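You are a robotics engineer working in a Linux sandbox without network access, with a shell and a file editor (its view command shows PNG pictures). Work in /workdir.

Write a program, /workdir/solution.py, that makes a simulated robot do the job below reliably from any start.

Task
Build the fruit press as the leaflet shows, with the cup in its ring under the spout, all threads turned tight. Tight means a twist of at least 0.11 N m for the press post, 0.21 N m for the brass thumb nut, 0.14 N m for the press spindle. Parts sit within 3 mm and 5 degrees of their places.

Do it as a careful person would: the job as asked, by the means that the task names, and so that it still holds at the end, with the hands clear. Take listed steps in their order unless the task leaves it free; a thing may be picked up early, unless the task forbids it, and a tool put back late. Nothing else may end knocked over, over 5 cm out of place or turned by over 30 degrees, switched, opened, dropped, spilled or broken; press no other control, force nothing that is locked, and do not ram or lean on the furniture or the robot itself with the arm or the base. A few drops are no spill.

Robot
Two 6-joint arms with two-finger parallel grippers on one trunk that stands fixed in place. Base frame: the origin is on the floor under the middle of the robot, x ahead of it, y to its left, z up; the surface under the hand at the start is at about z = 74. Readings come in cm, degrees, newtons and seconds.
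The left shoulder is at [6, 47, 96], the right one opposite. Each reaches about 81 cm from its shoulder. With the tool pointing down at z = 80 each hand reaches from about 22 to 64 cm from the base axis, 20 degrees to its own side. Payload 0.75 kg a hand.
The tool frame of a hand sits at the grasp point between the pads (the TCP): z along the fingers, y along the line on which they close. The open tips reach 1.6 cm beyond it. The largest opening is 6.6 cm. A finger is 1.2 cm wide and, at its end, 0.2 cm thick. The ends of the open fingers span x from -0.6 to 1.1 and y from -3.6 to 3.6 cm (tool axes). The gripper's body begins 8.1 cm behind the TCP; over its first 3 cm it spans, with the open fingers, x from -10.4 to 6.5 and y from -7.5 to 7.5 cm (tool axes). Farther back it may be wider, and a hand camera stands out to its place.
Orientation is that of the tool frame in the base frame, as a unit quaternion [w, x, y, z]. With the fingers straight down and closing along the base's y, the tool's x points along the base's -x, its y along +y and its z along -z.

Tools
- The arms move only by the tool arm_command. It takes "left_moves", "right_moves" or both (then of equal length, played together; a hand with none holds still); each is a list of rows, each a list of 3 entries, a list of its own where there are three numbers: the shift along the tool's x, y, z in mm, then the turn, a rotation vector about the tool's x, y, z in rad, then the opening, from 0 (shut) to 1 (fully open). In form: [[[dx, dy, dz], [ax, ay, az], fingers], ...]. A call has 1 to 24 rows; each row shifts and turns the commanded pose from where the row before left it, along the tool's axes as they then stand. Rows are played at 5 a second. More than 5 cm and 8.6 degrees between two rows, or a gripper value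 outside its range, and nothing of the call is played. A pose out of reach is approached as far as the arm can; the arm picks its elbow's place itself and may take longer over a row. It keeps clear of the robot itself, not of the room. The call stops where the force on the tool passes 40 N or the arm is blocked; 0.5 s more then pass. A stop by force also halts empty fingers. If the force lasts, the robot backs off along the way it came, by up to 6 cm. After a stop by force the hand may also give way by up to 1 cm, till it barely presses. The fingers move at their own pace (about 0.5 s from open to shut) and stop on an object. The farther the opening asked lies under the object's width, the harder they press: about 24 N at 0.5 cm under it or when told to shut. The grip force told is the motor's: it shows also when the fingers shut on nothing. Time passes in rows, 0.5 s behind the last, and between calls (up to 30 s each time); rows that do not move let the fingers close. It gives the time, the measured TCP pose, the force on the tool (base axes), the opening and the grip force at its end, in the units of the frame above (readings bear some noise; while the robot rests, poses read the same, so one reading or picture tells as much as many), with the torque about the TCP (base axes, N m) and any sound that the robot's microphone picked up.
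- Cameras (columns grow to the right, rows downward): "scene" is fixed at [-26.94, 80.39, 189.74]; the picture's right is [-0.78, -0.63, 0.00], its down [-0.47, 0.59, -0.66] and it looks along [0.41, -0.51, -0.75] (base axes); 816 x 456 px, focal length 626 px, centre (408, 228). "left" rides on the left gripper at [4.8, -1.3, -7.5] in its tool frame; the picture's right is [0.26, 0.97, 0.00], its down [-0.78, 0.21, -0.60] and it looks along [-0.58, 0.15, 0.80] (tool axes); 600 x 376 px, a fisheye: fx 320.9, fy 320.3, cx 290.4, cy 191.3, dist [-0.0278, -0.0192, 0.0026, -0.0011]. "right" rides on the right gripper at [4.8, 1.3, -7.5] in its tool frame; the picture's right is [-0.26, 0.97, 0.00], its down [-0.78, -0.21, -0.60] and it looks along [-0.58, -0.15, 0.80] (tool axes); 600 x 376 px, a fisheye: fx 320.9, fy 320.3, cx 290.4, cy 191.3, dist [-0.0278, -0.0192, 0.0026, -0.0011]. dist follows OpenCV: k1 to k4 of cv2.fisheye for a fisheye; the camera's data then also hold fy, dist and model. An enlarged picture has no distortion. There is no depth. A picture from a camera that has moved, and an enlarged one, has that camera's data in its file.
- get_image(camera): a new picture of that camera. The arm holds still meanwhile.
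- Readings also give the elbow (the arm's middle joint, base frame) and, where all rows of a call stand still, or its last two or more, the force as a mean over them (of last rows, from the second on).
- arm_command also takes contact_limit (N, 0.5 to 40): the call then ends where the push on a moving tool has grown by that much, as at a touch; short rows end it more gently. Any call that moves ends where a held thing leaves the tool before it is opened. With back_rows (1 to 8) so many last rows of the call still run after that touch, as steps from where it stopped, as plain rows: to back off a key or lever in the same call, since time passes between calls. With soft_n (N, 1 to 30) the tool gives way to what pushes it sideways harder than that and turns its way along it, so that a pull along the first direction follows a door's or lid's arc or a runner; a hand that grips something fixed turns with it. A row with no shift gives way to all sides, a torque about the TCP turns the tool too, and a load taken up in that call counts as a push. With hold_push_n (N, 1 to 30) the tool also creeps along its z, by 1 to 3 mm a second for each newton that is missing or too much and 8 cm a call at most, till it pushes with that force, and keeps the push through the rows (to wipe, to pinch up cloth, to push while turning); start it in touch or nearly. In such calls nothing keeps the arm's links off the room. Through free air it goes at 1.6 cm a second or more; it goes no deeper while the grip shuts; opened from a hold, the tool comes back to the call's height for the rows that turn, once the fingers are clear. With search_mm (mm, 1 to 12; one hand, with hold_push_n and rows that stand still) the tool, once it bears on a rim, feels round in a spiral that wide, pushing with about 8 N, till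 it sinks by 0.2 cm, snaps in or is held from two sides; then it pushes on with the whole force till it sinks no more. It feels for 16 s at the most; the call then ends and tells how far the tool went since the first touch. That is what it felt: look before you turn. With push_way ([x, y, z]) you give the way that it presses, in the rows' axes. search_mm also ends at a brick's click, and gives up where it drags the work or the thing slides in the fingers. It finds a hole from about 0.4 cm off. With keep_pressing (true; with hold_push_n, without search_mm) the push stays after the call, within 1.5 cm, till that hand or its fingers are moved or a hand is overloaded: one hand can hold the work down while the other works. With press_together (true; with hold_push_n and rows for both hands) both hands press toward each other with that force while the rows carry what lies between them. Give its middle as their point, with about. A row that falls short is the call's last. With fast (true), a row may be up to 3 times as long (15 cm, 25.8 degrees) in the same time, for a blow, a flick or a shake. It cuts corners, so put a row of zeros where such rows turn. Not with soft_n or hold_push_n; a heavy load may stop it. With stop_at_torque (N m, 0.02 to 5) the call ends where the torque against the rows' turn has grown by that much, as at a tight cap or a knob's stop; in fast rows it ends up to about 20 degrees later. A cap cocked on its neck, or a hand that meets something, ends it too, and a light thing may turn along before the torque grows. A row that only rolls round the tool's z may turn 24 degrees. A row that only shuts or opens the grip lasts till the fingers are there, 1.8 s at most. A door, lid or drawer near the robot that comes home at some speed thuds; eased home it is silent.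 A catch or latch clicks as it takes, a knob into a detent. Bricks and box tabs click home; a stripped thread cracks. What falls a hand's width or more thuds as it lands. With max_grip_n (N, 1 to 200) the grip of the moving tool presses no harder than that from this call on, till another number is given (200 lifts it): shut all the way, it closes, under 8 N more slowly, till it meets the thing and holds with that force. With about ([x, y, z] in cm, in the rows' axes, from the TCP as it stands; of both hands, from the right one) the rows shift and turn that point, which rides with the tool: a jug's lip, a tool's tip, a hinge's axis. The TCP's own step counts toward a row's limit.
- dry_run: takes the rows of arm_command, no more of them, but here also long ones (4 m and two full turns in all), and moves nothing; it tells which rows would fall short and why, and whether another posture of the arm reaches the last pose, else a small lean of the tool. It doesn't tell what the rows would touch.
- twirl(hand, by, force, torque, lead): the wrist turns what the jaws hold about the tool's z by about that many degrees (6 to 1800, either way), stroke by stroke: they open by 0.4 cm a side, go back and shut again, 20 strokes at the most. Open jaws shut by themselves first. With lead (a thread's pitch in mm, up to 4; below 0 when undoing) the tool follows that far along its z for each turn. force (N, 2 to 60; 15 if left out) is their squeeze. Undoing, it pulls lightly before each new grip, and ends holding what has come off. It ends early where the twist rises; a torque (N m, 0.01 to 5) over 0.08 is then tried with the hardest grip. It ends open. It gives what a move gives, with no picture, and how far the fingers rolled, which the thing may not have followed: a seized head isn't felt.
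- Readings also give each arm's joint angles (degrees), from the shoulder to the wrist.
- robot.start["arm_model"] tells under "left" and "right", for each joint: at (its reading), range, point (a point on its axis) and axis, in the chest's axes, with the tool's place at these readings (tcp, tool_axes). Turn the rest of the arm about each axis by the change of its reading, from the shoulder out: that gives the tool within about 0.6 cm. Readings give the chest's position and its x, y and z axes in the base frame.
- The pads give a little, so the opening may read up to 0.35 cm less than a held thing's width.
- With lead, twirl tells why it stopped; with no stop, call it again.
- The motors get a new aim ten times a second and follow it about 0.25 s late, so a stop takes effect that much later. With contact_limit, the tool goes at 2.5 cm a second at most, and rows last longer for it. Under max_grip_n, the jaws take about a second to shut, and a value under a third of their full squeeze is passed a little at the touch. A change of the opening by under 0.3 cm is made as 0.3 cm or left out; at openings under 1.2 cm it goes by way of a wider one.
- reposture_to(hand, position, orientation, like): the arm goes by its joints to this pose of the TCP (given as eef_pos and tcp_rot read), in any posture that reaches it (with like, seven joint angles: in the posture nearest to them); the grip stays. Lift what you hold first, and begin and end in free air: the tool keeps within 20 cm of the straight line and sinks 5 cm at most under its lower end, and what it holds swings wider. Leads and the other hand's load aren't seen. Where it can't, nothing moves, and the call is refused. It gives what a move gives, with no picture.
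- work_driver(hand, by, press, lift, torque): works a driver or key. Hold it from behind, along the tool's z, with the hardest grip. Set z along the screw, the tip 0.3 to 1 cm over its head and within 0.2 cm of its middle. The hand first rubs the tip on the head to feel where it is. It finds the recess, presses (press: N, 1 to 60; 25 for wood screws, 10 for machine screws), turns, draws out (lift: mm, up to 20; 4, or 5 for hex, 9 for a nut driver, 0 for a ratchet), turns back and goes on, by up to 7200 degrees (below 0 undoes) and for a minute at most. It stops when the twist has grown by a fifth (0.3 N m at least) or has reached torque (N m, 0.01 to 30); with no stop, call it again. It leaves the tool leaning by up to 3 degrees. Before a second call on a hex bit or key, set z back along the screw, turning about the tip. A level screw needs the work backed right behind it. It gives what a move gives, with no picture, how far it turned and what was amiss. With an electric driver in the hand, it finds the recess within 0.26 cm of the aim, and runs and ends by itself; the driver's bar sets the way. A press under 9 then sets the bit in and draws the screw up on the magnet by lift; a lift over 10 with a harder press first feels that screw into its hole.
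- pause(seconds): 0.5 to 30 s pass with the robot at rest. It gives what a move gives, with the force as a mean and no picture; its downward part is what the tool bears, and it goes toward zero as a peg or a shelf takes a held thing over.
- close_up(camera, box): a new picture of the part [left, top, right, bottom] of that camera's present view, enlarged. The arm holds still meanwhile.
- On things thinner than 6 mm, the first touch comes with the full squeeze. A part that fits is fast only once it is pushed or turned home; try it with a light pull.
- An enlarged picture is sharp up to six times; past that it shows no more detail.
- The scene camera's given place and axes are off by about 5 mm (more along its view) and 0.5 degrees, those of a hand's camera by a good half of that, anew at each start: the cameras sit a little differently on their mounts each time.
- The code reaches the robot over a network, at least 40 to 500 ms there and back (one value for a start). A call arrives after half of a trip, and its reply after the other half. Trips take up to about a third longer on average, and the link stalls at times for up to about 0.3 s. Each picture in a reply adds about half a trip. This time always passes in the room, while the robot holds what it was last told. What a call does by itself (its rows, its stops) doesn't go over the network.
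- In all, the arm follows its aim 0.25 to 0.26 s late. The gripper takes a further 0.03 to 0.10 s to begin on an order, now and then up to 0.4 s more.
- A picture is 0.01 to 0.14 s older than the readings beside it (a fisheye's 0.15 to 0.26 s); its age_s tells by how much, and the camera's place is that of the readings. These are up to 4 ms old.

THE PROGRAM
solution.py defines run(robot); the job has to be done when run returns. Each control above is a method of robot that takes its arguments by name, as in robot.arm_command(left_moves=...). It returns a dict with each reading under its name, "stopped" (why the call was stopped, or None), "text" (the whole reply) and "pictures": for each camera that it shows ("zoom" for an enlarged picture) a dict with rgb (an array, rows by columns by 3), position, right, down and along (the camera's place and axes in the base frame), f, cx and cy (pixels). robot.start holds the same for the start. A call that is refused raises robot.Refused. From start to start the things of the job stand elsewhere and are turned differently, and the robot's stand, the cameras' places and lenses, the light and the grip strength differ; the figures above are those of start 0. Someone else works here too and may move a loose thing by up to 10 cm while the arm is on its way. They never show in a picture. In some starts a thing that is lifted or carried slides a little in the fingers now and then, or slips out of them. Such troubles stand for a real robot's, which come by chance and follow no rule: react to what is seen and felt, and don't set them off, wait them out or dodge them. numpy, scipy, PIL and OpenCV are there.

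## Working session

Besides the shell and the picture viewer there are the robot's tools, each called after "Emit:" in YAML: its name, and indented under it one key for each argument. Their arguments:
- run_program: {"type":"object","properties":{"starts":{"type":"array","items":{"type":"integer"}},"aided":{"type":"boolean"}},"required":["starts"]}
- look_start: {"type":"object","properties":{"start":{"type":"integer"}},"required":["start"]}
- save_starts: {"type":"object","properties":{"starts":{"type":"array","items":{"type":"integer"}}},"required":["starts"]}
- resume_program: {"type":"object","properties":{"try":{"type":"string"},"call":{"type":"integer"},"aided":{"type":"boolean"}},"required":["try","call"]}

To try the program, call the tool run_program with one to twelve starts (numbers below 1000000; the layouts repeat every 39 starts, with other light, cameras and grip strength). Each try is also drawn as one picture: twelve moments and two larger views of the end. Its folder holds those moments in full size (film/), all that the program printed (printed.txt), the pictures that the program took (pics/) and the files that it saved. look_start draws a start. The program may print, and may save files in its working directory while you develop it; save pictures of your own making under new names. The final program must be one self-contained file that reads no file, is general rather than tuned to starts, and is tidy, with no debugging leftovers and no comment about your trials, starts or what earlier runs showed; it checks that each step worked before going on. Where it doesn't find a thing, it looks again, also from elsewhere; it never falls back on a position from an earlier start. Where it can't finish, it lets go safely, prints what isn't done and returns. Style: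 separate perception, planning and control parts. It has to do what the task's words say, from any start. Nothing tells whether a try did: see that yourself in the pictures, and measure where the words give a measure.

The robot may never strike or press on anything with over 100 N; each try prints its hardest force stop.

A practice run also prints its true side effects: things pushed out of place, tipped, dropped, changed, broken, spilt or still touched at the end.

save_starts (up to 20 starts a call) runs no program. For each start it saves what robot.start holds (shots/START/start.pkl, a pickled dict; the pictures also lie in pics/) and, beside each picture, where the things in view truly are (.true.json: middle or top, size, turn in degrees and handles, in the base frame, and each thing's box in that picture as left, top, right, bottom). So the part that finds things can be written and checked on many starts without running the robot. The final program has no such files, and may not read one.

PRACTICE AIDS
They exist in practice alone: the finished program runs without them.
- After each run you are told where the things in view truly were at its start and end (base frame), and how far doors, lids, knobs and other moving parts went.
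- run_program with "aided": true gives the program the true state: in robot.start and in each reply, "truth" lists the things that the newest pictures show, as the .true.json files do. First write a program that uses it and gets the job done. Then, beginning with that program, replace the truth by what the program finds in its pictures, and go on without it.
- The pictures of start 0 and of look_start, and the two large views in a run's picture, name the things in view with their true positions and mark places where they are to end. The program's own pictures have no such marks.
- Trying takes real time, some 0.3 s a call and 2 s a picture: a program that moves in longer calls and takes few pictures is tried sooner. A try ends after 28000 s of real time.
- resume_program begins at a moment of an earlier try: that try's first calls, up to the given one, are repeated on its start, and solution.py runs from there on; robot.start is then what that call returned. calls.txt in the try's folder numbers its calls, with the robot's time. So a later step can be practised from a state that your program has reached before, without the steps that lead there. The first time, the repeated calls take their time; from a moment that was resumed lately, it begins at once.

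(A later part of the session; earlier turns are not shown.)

```bash
cd /workdir && cat src/a_geometry.py src/b_robot.py src/c_parts.py
```

```text
"""Builds the fruit press of the leaflet with two soft, roughly calibrated arms.

Lengths are in cm and joint angles in degrees. A pose is a 4 x 4 matrix; a twist is a shift and a rotation vector.
"""
import functools
import itertools
import math
from collections import namedtuple

import cv2
import numpy as np

# ======================================================================================================================
# Geometry
# ======================================================================================================================

inv = np.linalg.inv
norm = np.linalg.norm
UP = np.array([0.0, 0.0, 1.0])


def pose(place=(0, 0, 0), axes=None):
    """A pose, or a stack of poses, from places and rotation matrices."""
    place, axes = np.asarray(place, float), np.eye(3) if axes is None else axes
    result = np.zeros(np.broadcast_shapes(place.shape[:-1], axes.shape[:-2]) + (4, 4))
    result[..., :3, :3], result[..., :3, 3], result[..., 3, 3] = axes, place, 1
    return result


def shift(x=0.0, y=0.0, z=0.0):
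    return pose(np.stack(np.broadcast_arrays(x, y, z), -1))


def turn(axis, degrees):
    """A turn, or a stack of turns, about the x, y or z axis."""
    angle = np.radians(degrees)
    i, j = {"x": (1, 2), "y": (2, 0), "z": (0, 1)}[axis]
    result = np.zeros(np.shape(angle) + (4, 4)) + np.eye(4)
    result[..., i, i] = result[..., j, j] = np.cos(angle)
    result[..., j, i] = np.sin(angle)
    result[..., i, j] = -result[..., j, i]
    return result


def standing(x, y, z, yaw=0.0):
    return shift(x, y, z) @ turn("z", yaw)


def from_twist(twist):
    return pose(twist[:3], cv2.Rodrigues(np.array(twist[3:], float))[0])


def to_twist(frame):
    axes = frame[..., :3, :3]
    sine = (axes[..., [2, 0, 1], [1, 2, 0]] - axes[..., [1, 2, 0], [2, 0, 1]]) / 2
    length = norm(sine, axis=-1, keepdims=True)
    angle = np.arctan2(length, (np.trace(axes, axis1=-2, axis2=-1)[..., None] - 1) / 2)
    return np.concatenate([frame[..., :3, 3], sine * angle / np.maximum(length, 1e-12)], -1)


def adjoint(frame):
    """The matrix that carries a small twist out of a frame into its parent."""
    axes = frame[:3, :3]
    return np.block([[axes, np.cross(frame[:3, 3], axes.T).T], [np.zeros((3, 3)), axes]])


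def spread(shifts, degrees):
    """The covariance of a twist, from its standard deviations along and about the axes."""
    return np.diag(np.r_[np.ones(3) * shifts, np.radians(np.ones(3) * degrees)] ** 2)


def spread_about(frame, pivot, shifts, degrees):
    """The covariance of a frame's twist when it may shift along the axes of a pivot and turn about them."""
    carry = adjoint(inv(frame) @ pivot)
    return carry @ spread(shifts, degrees) @ carry.T


def moved(frame, points):
    return np.asarray(points, float) @ np.swapaxes(frame[..., :3, :3], -1, -2) + (
        frame[..., None, :3, 3] if np.ndim(points) > 1 else frame[..., :3, 3])


def quaternion_of(frame):
    vector = cv2.Rodrigues(frame[:3, :3].copy())[0].ravel()
    return [math.cos(norm(vector) / 2), *(vector / norm(vector) * math.sin(norm(vector) / 2)).tolist()]


def grid(*ranges):
    """All combinations of some values, one flat array for each."""
    return [values.ravel() for values in np.meshgrid(*ranges, indexing="ij")]


def squared_up(axes):
    left, _, right = np.linalg.svd(axes)
    return left @ right


def yaw_of(frame):
    return math.degrees(math.atan2(frame[1, 0], frame[0, 0]))


def lean_of(frame):
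    return math.degrees(math.acos(min(1.0, frame[2, 2])))


def wrapped(degrees, period=360):
    return (degrees + period / 2) % period - period / 2


def gap_between(first, second):
    """How far two poses are apart, in cm and in degrees."""
    twist = to_twist(inv(first) @ second)
    return norm(twist[..., :3], axis=-1), np.degrees(norm(twist[..., 3:], axis=-1))


def between(first, second, shares):
    twist = to_twist(inv(first) @ second)
    return np.array([first @ from_twist(twist * share) for share in shares])


class Solids:
    """A set of blocks and tubes. An item is (pose of the middle, half sizes, bore); a block's bore is below zero."""

    def __init__(self, items):
        self.inward = inv(np.array([item[0] for item in items]).reshape(-1, 4, 4))
        self.half = np.array([item[1] for item in items], float).reshape(-1, 1, 3)
        self.bore = np.array([item[2] for item in items], float).reshape(-1, 1)

    def _distances(self, points, chosen):
        local, half, bore = moved(self.inward[chosen], points), self.half[chosen], self.bore[chosen]
        over = np.abs(local) - half
        radius = np.hypot(local[..., 0], local[..., 1])
        wall = np.maximum(radius - half[..., 0], np.where(bore > 0, bore - radius, -np.inf))
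        x, y, z = np.where(bore < 0, over[..., 0], wall), np.where(bore < 0, over[..., 1], wall.clip(None, 0)), over[..., 2]
        outside = np.sqrt(x.clip(0) ** 2 + y.clip(0) ** 2 + z.clip(0) ** 2)
        return outside + np.maximum(np.maximum(x, z), np.where(bore < 0, y, x)).clip(None, 0)

    def clearance(self, centres, radii, enough):
        """For each set of balls, their least distance to the solids, up to the distance that is enough."""
        result = np.full(len(centres), float(enough))
        middles = centres.mean(1)
        extent = (norm(centres - middles[:, None], axis=2) + radii).max(1)
        near = self._distances(middles, slice(None)) < extent + enough
        for k in np.flatnonzero(near.any(1)):
            sets = np.flatnonzero(near[k])
            distances = self._distances(centres[sets].reshape(-1, 3), [k]).reshape(len(sets), -1)
            result[sets] = np.minimum(result[sets], (distances - radii).min(1))
        return result

    def hide(self, eye, points, skin=0.03):
        """Which points cannot be seen from the eye."""
        start = moved(self.inward, [eye])
        ray = moved(self.inward, points) - start + 1e-9
        half = self.half - skin
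        ends = (-half - start) / ray, (half - start) / ray
        enter, leave = np.minimum(*ends).max(2).clip(0), np.maximum(*ends).min(2).clip(None, 1)
        square = (ray[..., :2] ** 2).sum(2)
        nearest = -(ray[..., :2] * start[..., :2]).sum(2) / square
        miss = ((start[..., :2] + nearest[..., None] * ray[..., :2]) ** 2).sum(2)
        outer = np.where(self.bore < 0, np.inf, np.sqrt((half[..., 0] ** 2 - miss).clip(0) / square))
        inner = np.where(self.bore > 0, np.sqrt(((self.bore + skin) ** 2 - miss).clip(0) / square), 0)
        enter, leave = np.maximum(enter, nearest - outer), np.minimum(leave, nearest + outer)
        return ((enter < np.minimum(leave, nearest - inner)) | (np.maximum(enter, nearest + inner) < leave)).any(0)


def block(x, y, z, frame=np.eye(4)):
    """A solid block over three ranges."""
    ranges = np.sort(np.array([x, y, z], float))
    return frame @ pose(ranges.mean(1)), np.ptp(ranges, axis=1) / 2, -1.0


def tube(radius, z, bore=0.0, frame=np.eye(4)):
    return frame @ shift(z=np.mean(z)), np.array([radius, radius, np.ptp(z) / 2]), bore


def corners_of(item):
    middle, half, bore = item
    around = np.sqrt(2 if bore < 0 else 1.17) * np.exp(1j * np.pi / 4 * np.arange(1, 9, 2 if bore < 0 else 1))
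    return moved(middle, [half * [at.real, at.imag, z] for at in around for z in (-1, 1)])


def placed(frame, items):
    return [(frame @ middle, half, bore) for middle, half, bore in items]


# ======================================================================================================================
# The robot's build
# ======================================================================================================================

SIDES = {"left": 1, "right": -1}
UPPER_ARM, ELBOW_BEND, FOREARM, HAND_LENGTH = 30.594, 11.31, 30.0, 19.97
JOINT_RANGE = np.array([[-170, -98, 24, -169, 6, -169], [170, 70, 172, 169, 123, 169]], float)
FULL_OPENING, FINGER_TIP, PAD_MIDDLE = 6.6, 1.6, 0.3


def shoulder_of(hand):
    return np.array([6.0, 47.0 * SIDES[hand], 96.0])


def arm_frames(hand, joints):
    """The poses of elbow, wrist and tool for joint angles, which may be stacked."""
    side, q = SIDES[hand], np.moveaxis(joints, -1, 0)
    elbow = pose(shoulder_of(hand)) @ turn("z", -side * q[0]) @ turn("y", q[1] + ELBOW_BEND) @ shift(z=UPPER_ARM)
    wrist = elbow @ turn("y", q[2] - ELBOW_BEND) @ shift(z=FOREARM)
    return elbow, wrist, wrist @ turn("z", -side * q[3]) @ turn("y", q[4]) @ standing(0, 0, HAND_LENGTH, -side * q[5])


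def tool_of(hand, joints):
    return arm_frames(hand, joints)[2]


def joints_for(hand, tool):
    """Joint angles for tool poses, elbow up and wrist bent down; NaN where the arm is too short."""
    side = SIDES[hand]
    x, y, z = np.moveaxis(tool[..., :3, 3] - HAND_LENGTH * tool[..., :3, 2] - shoulder_of(hand), -1, 0)
    cosine = (x * x + y * y + z * z - UPPER_ARM ** 2 - FOREARM ** 2) / (2 * UPPER_ARM * FOREARM)
    bend = np.arccos(np.where(np.abs(cosine) <= 1, cosine, np.nan))
    rise = np.arctan2(np.hypot(x, y), z) - np.arctan2(FOREARM * np.sin(bend), UPPER_ARM + FOREARM * np.cos(bend))
    swing = np.arctan2(y, x)
    rest = turn("y", -np.degrees(rise + bend)) @ turn("z", -np.degrees(swing)) @ tool
    joints = [-side * swing, rise, bend, -side * np.arctan2(rest[..., 1, 2], rest[..., 0, 2]),
              np.arccos(rest[..., 2, 2].clip(-1, 1)), -side * np.arctan2(rest[..., 2, 1], -rest[..., 2, 0])]
    return np.degrees(np.stack(joints, -1)) + [0, -ELBOW_BEND, ELBOW_BEND, 0, 0, 0]


def joint_room(joints):
    """How many degrees the joint that is nearest to an end of its range has left."""
    return np.nan_to_num(np.minimum(joints - JOINT_RANGE[0], JOINT_RANGE[1] - joints), nan=-99).min(-1)


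def jacobian(hand, joints):
    """The tool's twist, in its own axes, for a degree of each joint."""
    return to_twist(inv(tool_of(hand, joints)) @ tool_of(hand, joints + 0.01 * np.eye(6))).T / 0.01


def pointing(place, bearing=0.0, tilt=0.0, roll=0.0):
    """A tool pose: fingers down, swung out by tilt toward the bearing, then rolled about themselves."""
    return pose(place) @ turn("z", bearing) @ turn("y", 180 - np.asarray(tilt)) @ turn("z", roll)


def pinching(place, bearing, tilt, depth):
    """A tool pose like pointing, with the place between the pads at some depth from their tips."""
    return pointing(place, bearing, tilt) @ shift(-PAD_MIDDLE, 0, np.subtract(depth, FINGER_TIP))


def finger_section(z):
    """A finger's range across (x) and outward from half the opening (y) at a place along it."""
    along = [-7.5, -5.6, -4.4, FINGER_TIP]
    return [np.interp(z, along, ends) for ends in
            ([-1.9, -2.5, -2.6, -0.25], [1.9, 2.6, 2.6, 0.85], [0.6, 0.6, 0.5, 0.0], [2.5, 2.5, 2.45, 0.2])]


def finger_corners(opening, sign, stations):
    sections = [(z, finger_section(z)) for z in stations]
    return np.array([(x, sign * (opening / 2 + y), z) for z, ends in sections for x in ends[:2] for y in ends[2:]])


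def finger_balls(opening):
    """Balls (x, y, z, radius) that fill both fingers."""
    balls = []
    for z in (1.5, 1.1, 0.5, -0.2, -1.1, -2.2, -3.4, -4.7, -6.3):
        left, right, inner, outer = finger_section(z)
        radius = (outer - inner) / 2 + 0.02
        balls += [(x, sign * (opening + inner + outer) / 2, z, radius)
                  for x in np.linspace(left + 0.8 * radius, right - 0.8 * radius, 3) for sign in (1, -1)]
    return np.array(balls)


def body_balls(hand):
    """Balls that fill the gripper's rail, its camera, the bracket opposite and the wrist."""
    rail = [(x, y, -8.8, 1.55) for x in (-0.8, 0.8) for y in np.linspace(-6.4, 6.4, 8)]
    camera = [(5.4, -1.3 * SIDES[hand], -8.4, 1.3), (3.2, -1.3 * SIDES[hand], -8.8, 0.8)]
    bracket = [(-8.4, -0.9, -11.6, 2.3), (-8.4, 0.9, -11.6, 2.3), (-5.0, 0, -12.3, 1.6), (-2.8, 0, -9.8, 1.5)]
    return np.array(rail + camera + bracket + [(-0.8, 0, -11.8, 3.0), (0, 0, -15, 3.7), (0, 0, -19.5, 3.6)])


def hand_solids(opening, wider=0.0):
    """Solids round a hand, in its tool's frame, whose fingers may open wider."""
    solids = [tube(3.8, (-HAND_LENGTH - 2, -9)), block((-10.4, -2), (-2.3, 2.3), (-13.7, -9.3)),
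              block((-2.0, 2.0), (-7.6, 7.6), (-10, -7.3)), block((2, 6.5), (-2.4, 2.4), (-9.5, -7.2))]
    for near, far in itertools.pairwise((FINGER_TIP, 0.8, -0.2, -1.5, -3, -7.3)):
        left, right, _, outer = finger_section(max(far, -4.4))
        solids += [block((left, right), (sign * opening / 2, sign * ((opening + wider) / 2 + outer)), (far, near))
                   for sign in (1, -1)]
    return solids


def arm_solids(hand, joints, opening):
    elbow, wrist, tool = arm_frames(hand, joints)
    return [tube(5.0, (-UPPER_ARM, 3), frame=elbow), tube(3.6, (-FOREARM, 3), frame=wrist), *placed(tool, hand_solids(opening))]


# ======================================================================================================================
# The parts, each in a frame at the middle of its underside
# ======================================================================================================================

TABLE, WALL_TOP = 74.0, 115.5


def rectangle(x, y):
    return np.array([(x[0], y[0]), (x[1], y[0]), (x[1], y[1]), (x[0], y[1])], float)


def polygon(apothem, count):
    angles = np.arange(count) * 2 * np.pi / count
    return np.c_[np.cos(angles), np.sin(angles)] * apothem / np.cos(np.pi / count)


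def both(half):
    return -half, half


Grip = namedtuple("Grip", "tool width cost")
ALL_TILTS, TOP_TILTS = np.arange(-130, 131, 10), np.r_[-60:0:10, 0:66:5]


class Shape:
    """What a part is like: points on its edges, round sides, spots of colour, the solids that fill it and its grips.

    An edge's sign tells that it is brighter on its left (1) or right (-1); a key edge is level and easy to see."""

    def __init__(self, spacing, period=360):
        self.spacing, self.period = spacing, period
        self.edges, self.rounds, self.spots, self.solids, self.grips = np.zeros((0, 8)), [], [], [], []
        self.symmetries, self.leans = turn("z", np.arange(0, 360, period or 10)), []

    def _add(self, points, ways, sign, key, frame):
        rows = np.c_[moved(frame, points), ways @ frame[:3, :3].T, np.tile([sign, key], (len(points), 1))]
        self.edges = np.vstack([self.edges, rows])

    def line(self, start, end, sign=0, key=False, frame=np.eye(4)):
        way = np.subtract(end, start)
        count = max(2, round(norm(way) / self.spacing))
        shares = (np.arange(count)[:, None] + 1) / (count + 1)
        self._add(start + way * shares, np.tile(way / norm(way), (count, 1)), sign, key, frame)

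    def loop(self, corners, z, sign=0, key=False, frame=np.eye(4)):
        for start, end in zip(corners, np.roll(corners, -1, 0)):
            self.line((*start, z), (*end, z), sign, key, frame)

    def circle(self, radius, z, sign=0, key=False, frame=np.eye(4), span=180):
        count = max(10, round(radius * np.radians(2 * span) / self.spacing))
        angles = np.radians(span) * ((2 * np.arange(count) + 1) / count - 1)
        cos, sin = np.cos(angles), np.sin(angles)
        self._add(np.c_[radius * cos, radius * sin, 0 * cos + z], np.c_[-sin, cos, 0 * cos], sign, key, frame)

    def box(self, x, y, z, key=False, frame=np.eye(4)):
        self.solids.append(block(x, y, z, frame))
        self.loop(rectangle(x, y), z[0], frame=frame)
        self.loop(rectangle(x, y), z[1], key=key, frame=frame)
        for corner in rectangle(x, y):
            self.line((*corner, z[0]), (*corner, z[1]), frame=frame)

    def side(self, radius, z, bore=0.0, frame=np.eye(4)):
        self.solids.append(tube(radius, z, bore, frame))
        self.rounds.append((frame, radius, np.linspace(*z, max(2, round(np.ptp(z) / self.spacing)) + 2)[1:-1]))

    def rod(self, radius, z, bore=0.0, key=False, frame=np.eye(4)):
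        self.side(radius, z, bore, frame)
        self.circle(radius, z[0], frame=frame)
        self.circle(radius, z[1], key=key, frame=frame)
        if bore:
            self.circle(bore, z[1], key=key, frame=frame)

    def paint(self, colour, corners, z):
        self.spots += [(colour, np.array([*corner, z])) for corner in corners]

    def grip(self, width, place, bearings, tilts, depth, cost=0.0):
        """Grips across a width at a place, as far as the hand keeps clear of the rest of the part."""
        tools = pinching(place, *grid(bearings, tilts), depth)
        balls = np.vstack([finger_balls(width + 0.6), body_balls("left"), body_balls("right")])
        rooms = [Solids(self.solids).clearance(moved(tools @ shift(z=-back), balls[:, :3]), balls[:, 3], 1) for back in (0, 1, 3)]
        self.grips += [Grip(tool, width, cost) for tool in tools[np.min(rooms, 0) > 0.18]]

    def joined(self, others):
        """This shape together with others, each given with its pose."""
        whole = Shape(self.spacing, self.period)
        for shape, frame in [(self, np.eye(4)), *others]:
            rows = np.c_[moved(frame, shape.edges[:, :3]), shape.edges[:, 3:6] @ frame[:3, :3].T, shape.edges[:, 6:]]
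            whole.edges = np.vstack([whole.edges, rows])
            whole.rounds += [(frame @ inner, radius, heights) for inner, radius, heights in shape.rounds]
            whole.spots += [(colour, moved(frame, point)) for colour, point in shape.spots]
            whole.solids += placed(frame, shape.solids)
        return whole

    def corners(self):
        return np.vstack([corners_of(solid) for solid in self.solids])

    @property
    def middle(self):
        return (self.corners.min(0) + self.corners.max(0)) / 2

    def outline(self, eye):
        """Points, directions and signs of all edges, with those that the round sides show to this eye."""
        rows = [self.edges[self.edges[:, 7] < 2, :7]]
        for frame, radius, heights in self.rounds:
            x, y, _ = moved(inv(frame), eye)
            for sign in (1, -1) if math.hypot(x, y) > radius else ():
                angle = math.atan2(y, x) + sign * math.acos(radius / math.hypot(x, y))
                points = np.c_[np.tile([radius * math.cos(angle), radius * math.sin(angle)], (len(heights), 1)), heights]
                rows.append(np.c_[moved(frame, points), np.tile([*frame[:3, 2], 0], (len(heights), 1))])
        rows = np.vstack(rows)
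        return rows[:, :3], rows[:, 3:6], rows[:, 6]


BOARD_TOP, TRAY_FLOOR, LUG_TOP, SLOT_TOP, STUD_TOP = 1.2, 5.65, 6.77, 7.49, 8.1
SLOT_RADIUS, STUD_SPAN, RING_PLACE = 5.9, 10.8, -12.2
SLOT_BEARINGS = (54, 18, -18, -54, -90), (-126, -162, 162, 126, 90)
STAVE_HALF, STAVE_LENGTH = (0.5, 1.45), 9.8
POST_SHOULDER, POST_LENGTH, YOKE_HEIGHT, BUSH_TOP, BAR_HEIGHT = 11.2, 13.8, 1.55, 2.0, 7.75


def base_shape():
    shape = Shape(0.7)
    shape.circle(8.79, 6.99, key=True, span=165)
    shape.circle(8.38, 6.99, -1, span=165)
    shape.circle(8.79, 5.0, span=165)
    shape.loop(polygon(6.84, 10), SLOT_TOP, 1, key=True)
    shape.loop(polygon(5.05, 10), SLOT_TOP, -1, key=True)
    shape.loop(polygon(5.05, 10), TRAY_FLOOR, 1)
    for bearing in sum(SLOT_BEARINGS, ()):
        shape.loop(rectangle((5.364, 6.433), both(1.495)), SLOT_TOP, -1, frame=turn("z", bearing))
        shape.solids.append(block((5.05, 6.84), both(1.9), (TRAY_FLOOR, SLOT_TOP), turn("z", bearing)))
    shape.loop(rectangle((-15.84, 10.22), both(13.37)), BOARD_TOP, key=True)
    shape.circle(2.99, BOARD_TOP, -1, key=True, frame=shift(RING_PLACE))
    shape.circle(3.3, BOARD_TOP, 1, frame=shift(RING_PLACE))
    for side in (1, -1):
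        for x in both(1.43):
            shape.line((x, side * 8.7, LUG_TOP), (x, side * 12.35, LUG_TOP), key=True)
            shape.line((x, side * 8.7, 5.17), (x, side * 12.35, 5.17))
        shape.line((-1.43, side * 12.35, LUG_TOP), (1.43, side * 12.35, LUG_TOP), key=True)
        shape.solids.append(block(both(1.43), (side * 8.4, side * 12.35), (5.17, LUG_TOP)))
        shape.side(0.37, (LUG_TOP, STUD_TOP), frame=shift(y=side * STUD_SPAN))
        for y in (1.33, 0.97):
            shape.line((-8.7, side * y, 6.67), (-11.23, side * y, 6.67))
        for x in (-14.43, 9.06):
            shape.circle(0.41, BOARD_TOP + 0.1, frame=shift(x, side * 11.99))
        shape.paint("red", [(0, side * 9.5), (-10, side * 0.6)], LUG_TOP)
        shape.paint("wood", [(-14, side * 9), (-9, side * 11), (-14, side * 5), (7, side * 11)], BOARD_TOP)
    shape.solids += [tube(8.79, (5.0, 6.99), 8.38), tube(8.79, (5.0, TRAY_FLOOR)), tube(6.5, (BOARD_TOP, 5.0)),
                     block((-11.23, -8.6), both(1.33), (5.0, 6.67)), block((-15.84, 10.22), both(13.37), (0, BOARD_TOP))]
    shape.paint("red", [*polygon(7.4, 12), *polygon(3, 4)], SLOT_TOP)
    return shape


def stave_shape():
    shape, (x, y) = Shape(0.6, 180), STAVE_HALF
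    shape.solids.append(block(both(x), both(y), (0.1, STAVE_LENGTH - 0.1)))
    for z in (0.15, STAVE_LENGTH - 0.15):
        shape.loop(rectangle(both(x), both(y)), z)
    shape.loop(rectangle(both(x - 0.15), both(y - 0.15)), STAVE_LENGTH, key=True)
    for corner in rectangle(both(x), both(y)):
        shape.line((*corner, 0.15), (*corner, STAVE_LENGTH - 0.15))
    shape.paint("wood", [(0, 0)], STAVE_LENGTH)
    for aside in (-0.5, 0, 0.5):
        shape.grip(2 * x, (0, aside, STAVE_LENGTH - 1.1), [90], TOP_TILTS, 0.8, abs(aside) / 2)
    shape.grip(2 * y, (0, 0, STAVE_LENGTH - 1.0), [0], TOP_TILTS, 0.7, 0.5)
    shape.grip(2 * y, (0, 0, STAVE_LENGTH - 0.45), [0], TOP_TILTS, 0.3, 1.0)
    shape.grip(2 * y, (0, 0, STAVE_LENGTH - 3.0), [0], ALL_TILTS, 0.3, 1.5)
    shape.grip(2 * x, (0, 0, STAVE_LENGTH - 3.0), [90], ALL_TILTS, 0.8, 1.0)
    upside_down = shift(z=STAVE_LENGTH) @ turn("x", 180)
    shape.symmetries = np.concatenate([shape.symmetries, upside_down @ shape.symmetries])
    return shape


def stave_rack_shape():
    shape = Shape(0.7, 180)
    shape.box(both(10.76), both(5.3), (0, 2.58), key=True)
    shape.paint("wood", [(x, y) for x in (-10, -6.3, -2.1, 2.1, 6.3, 10) for y in (-4.5, 0, 4.5)], 2.58)
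    return shape


def ram_shape():
    shape = Shape(0.5, 0)
    shape.rod(4.88, (0, 1.3), key=True)
    shape.side(1.39, (1.3, 10.6))
    shape.circle(1.39, 1.3)
    shape.side(1.5, (10.6, 11.2))
    shape.circle(1.5, 10.6)
    shape.circle(1.42, 11.2, key=True)
    shape.paint("wood", polygon(3.6, 8), 1.3)
    shape.paint("plain", polygon(0.4, 3), 11.2)
    shape.grip(2.9, (0, 0, 10.3), [0], TOP_TILTS, 0.8)
    shape.grip(2.8, (0, 0, 6.5), [0], ALL_TILTS, 0.7, 0.5)
    return shape


def cup_shape():
    shape = Shape(0.4, 0)
    shape.side(2.68, (0, 3.1), 2.5)
    shape.circle(2.68, 0.05)
    shape.rod(2.78, (3.11, 3.4), 2.5, key=True)
    shape.solids.append(tube(2.68, (0, 0.2)))
    shape.paint("plain", polygon(1.5, 6), 3.4)
    shape.grip(5.45, (0, 0, 2.5), [0], TOP_TILTS, 0.6)
    return shape


def hoop_shape():
    shape = Shape(0.6, 180)
    shape.side(7.09, (0, 1.6), 6.75)
    shape.solids.append(tube(7.09, (1.3, 1.6), 5.56))
    shape.circle(7.09, 0)
    shape.circle(7.09, 1.6, key=True)
    shape.circle(5.56, 1.6, key=True)
    for side in (1, -1):
        shape.box(both(1.15), sorted((side * 7.0, side * 8.8)), (0.35, 1.55), key=True)
        shape.paint("dark", [(x, side * y) for x in both(0.5) for y in (7.6, 8.3)], 1.6)
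    shape.paint("dark", polygon(6.1, 12), 1.6)
    shape.paint("light", [*polygon(3, 4), *polygon(9, 6)], 1.6)
    for bearing in range(-72, 73, 36):
        shape.grip(1.53, moved(turn("z", bearing), (6.32, 0, 1.0)), [bearing + 90], TOP_TILTS, 0.5)
    return shape


def yoke_shape():
    shape = Shape(0.6, 180)
    shape.box(both(12.4), both(1.5), (0, YOKE_HEIGHT), key=True)
    shape.rod(1.4, (YOKE_HEIGHT, BUSH_TOP), 0.75, key=True)
    for side in (1, -1):
        shape.circle(0.44, YOKE_HEIGHT, -1, frame=shift(side * STUD_SPAN))
        shape.paint("red", [(side * x, y) for x in (3, 6, 9, 11.8) for y in both(0.8)], YOKE_HEIGHT)
    for x in (-4.5, -2.5, 0, 2.5, 4.5):
        shape.grip(3.0, (x, 0, 0.9), [0], TOP_TILTS, 0.5, abs(x) / 2.5)
    shape.leans = [shift(z=1.05) @ turn("x", lean) @ shift(z=-0.9) for lean in both(10)]
    return shape


def post_rack_shape():
    shape = Shape(0.6, 180)
    shape.box(both(12.9), both(2.8), (0, 2.8), key=True)
    shape.paint("wood", [(x, y) for x in (-12.1, -8.3, -2.5, 2.5, 8.3, 12.1) for y in both(1.9)], 2.8)
    return shape


def post_shape():
    shape = Shape(0.5, 0)
    shape.rod(0.9, (0, POST_SHOULDER))
    shape.side(0.38, (POST_SHOULDER, POST_LENGTH - 0.1))
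    shape.circle(0.3, POST_LENGTH)
    shape.grip(1.8, (0, 0, 10.3), [0], ALL_TILTS, 0.6)
    shape.grip(1.8, (0, 0, 6.0), [0], ALL_TILTS, 0.6, 0.3)
    return shape


def nut_shape():
    shape = Shape(0.35, 0)
    shape.rod(0.92, (0, 0.4))
    shape.side(1.5, (0.45, 1.45), 0.44)
    shape.circle(1.41, 1.5, key=True)
    shape.circle(0.44, 1.5, key=True)
    shape.paint("wood", polygon(0.8, 3), 1.5)
    shape.grip(3.0, (0, 0, 1.05), [0], TOP_TILTS, 0.5)
    return shape


LYING = shift(-5, 0, 0.7) @ turn("y", 85) @ turn("z", 90)


def spindle_shape():
    shape = Shape(0.4, 180)
    shape.side(0.68, (0, 6.6))
    shape.circle(0.6, 0)
    shape.rod(1.3, (6.6, 8.65))
    shape.circle(1.1, 8.8)
    for side in (1, -1):
        shape.side(0.5, (1.3, 4.15), frame=shift(z=BAR_HEIGHT) @ turn("y", side * 90))
        shape.circle(0.4, 4.2, frame=shift(z=BAR_HEIGHT) @ turn("y", side * 90))
    shape.grip(2.6, (0, 0, BAR_HEIGHT), np.arange(-30, 31, 15), TOP_TILTS, 0.6)
    shape.grip(1.4, (0, 0, 4.2), np.arange(0, 180, 30), ALL_TILTS, 0.45, 1.0)
    return shape


def lying_spindle_shape():
    shape = Shape(0.4).joined([(spindle_shape(), LYING)])
    for side in (1, -1):
        shape.line((side * 0.68, 0, 0), (side * 0.68, 0, 6.6), key=2, frame=LYING)
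        shape.line((side * 1.3, 0, 6.6), (side * 1.3, 0, 8.8), key=2, frame=LYING)
        for z in (BAR_HEIGHT - 0.5, BAR_HEIGHT + 0.5):
            shape.line((side * 1.3, 0, z), (side * 4.2, 0, z), key=2, frame=LYING)
    shape.spots += [("dark", moved(LYING, (x, 0, z))) for x in both(0.5) for z in (7.2, 8.2)]
    shape.spots += [("plain", moved(LYING, point)) for point in ((0, 0, 1), (0, 0, 4), (3, 0, 7.7), (-3, 0, 7.7))]
    return shape


def leaflet_shape():
    shape, lean = Shape(1.5), turn("y", 30)
    shape.solids += [block((0, 0.3), both(21), (0, 29.7), lean), block((6, 17), both(21), (0, 10))]
    for z in (0, 29.7):
        shape.line((0, -21, z), (0, 21, z), key=True, frame=lean)
    for y in both(21):
        shape.line((0, y, 0), (0, y, 29.7), frame=lean)
    for z in (0.8, 28.9):
        shape.spots += [("paper", moved(lean, (0, y, z))) for y in (-20.3, -15, -10, -5, 0, 20.3)]
    shape.spots += [("paper", moved(lean, (0, y, 15))) for y in both(20.4)]
    return shape


def room_solids(press):
    """The bench, the robot's own platform and the low walls that stand to the left of the press and behind it."""
    x, y = press[:2, 3]
    return [block((-50, 200), both(200), (0, TABLE)), block((-30, 17.4), both(63), (0, 83.6)),
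            block((-100, 200), (y + 65.5, y + 78), (0, WALL_TOP)), block((x + 53, x + 66), both(200), (0, WALL_TOP))]


BASE, STAVE, STAVE_RACK, RAM, CUP = base_shape(), stave_shape(), stave_rack_shape(), ram_shape(), cup_shape()
HOOP, YOKE, POST_RACK, POST, NUT = hoop_shape(), yoke_shape(), post_rack_shape(), post_shape(), nut_shape()
SPINDLE, LYING_SPINDLE, LEAFLET = spindle_shape(), lying_spindle_shape(), leaflet_shape()
SPINDLE_SEAT = shift(z=0.8)
STAVE_SEATS = [shift(4.2 * i, 2.8 * j, 0.8) for j in (1, -1) for i in range(-2, 3)]
POST_SEATS = [shift(10.5 * side, 0, 2.8) for side in (1, -1)]
NUT_SEATS = [shift(5.6 * side, 0, 2.8) for side in (1, -1)]



# Where a part is to go in the press: the poses at which it may be let go and their costs, the height at which it
# first meets the press, and the shift from there to where it hovers.
Target = namedtuple("Target", "name seats costs mouth hover")
STAVE_TOP, YOKE_LEVEL = TRAY_FLOOR + STAVE_LENGTH, LUG_TOP + POST_SHOULDER
ABOVE = np.array([0, 0, 1.0])


def stave_target(bearing):
    seat = turn("z", bearing) @ shift(SLOT_RADIUS, 0, TRAY_FLOOR)
    return Target(f"stave at {bearing} degrees", [seat, shift(z=1.15) @ seat], [0, 0.5], SLOT_TOP, ABOVE)


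HOOP_TARGET = Target("hoop", [shift(z=STAVE_TOP - 1.3)], [0], STAVE_TOP, ABOVE)
RAM_TARGET = Target("ram", [shift(z=TRAY_FLOOR)], [0], STAVE_TOP + 0.3, ABOVE)
YOKE_TARGET = Target("yoke", [standing(0, 0, YOKE_LEVEL, 90)], [0], LUG_TOP + POST_LENGTH, ABOVE)
CUP_TARGET = Target("cup", [shift(RING_PLACE, 0, BOARD_TOP)], [0], BOARD_TOP, np.array([-5, 0, 0.8]))
```

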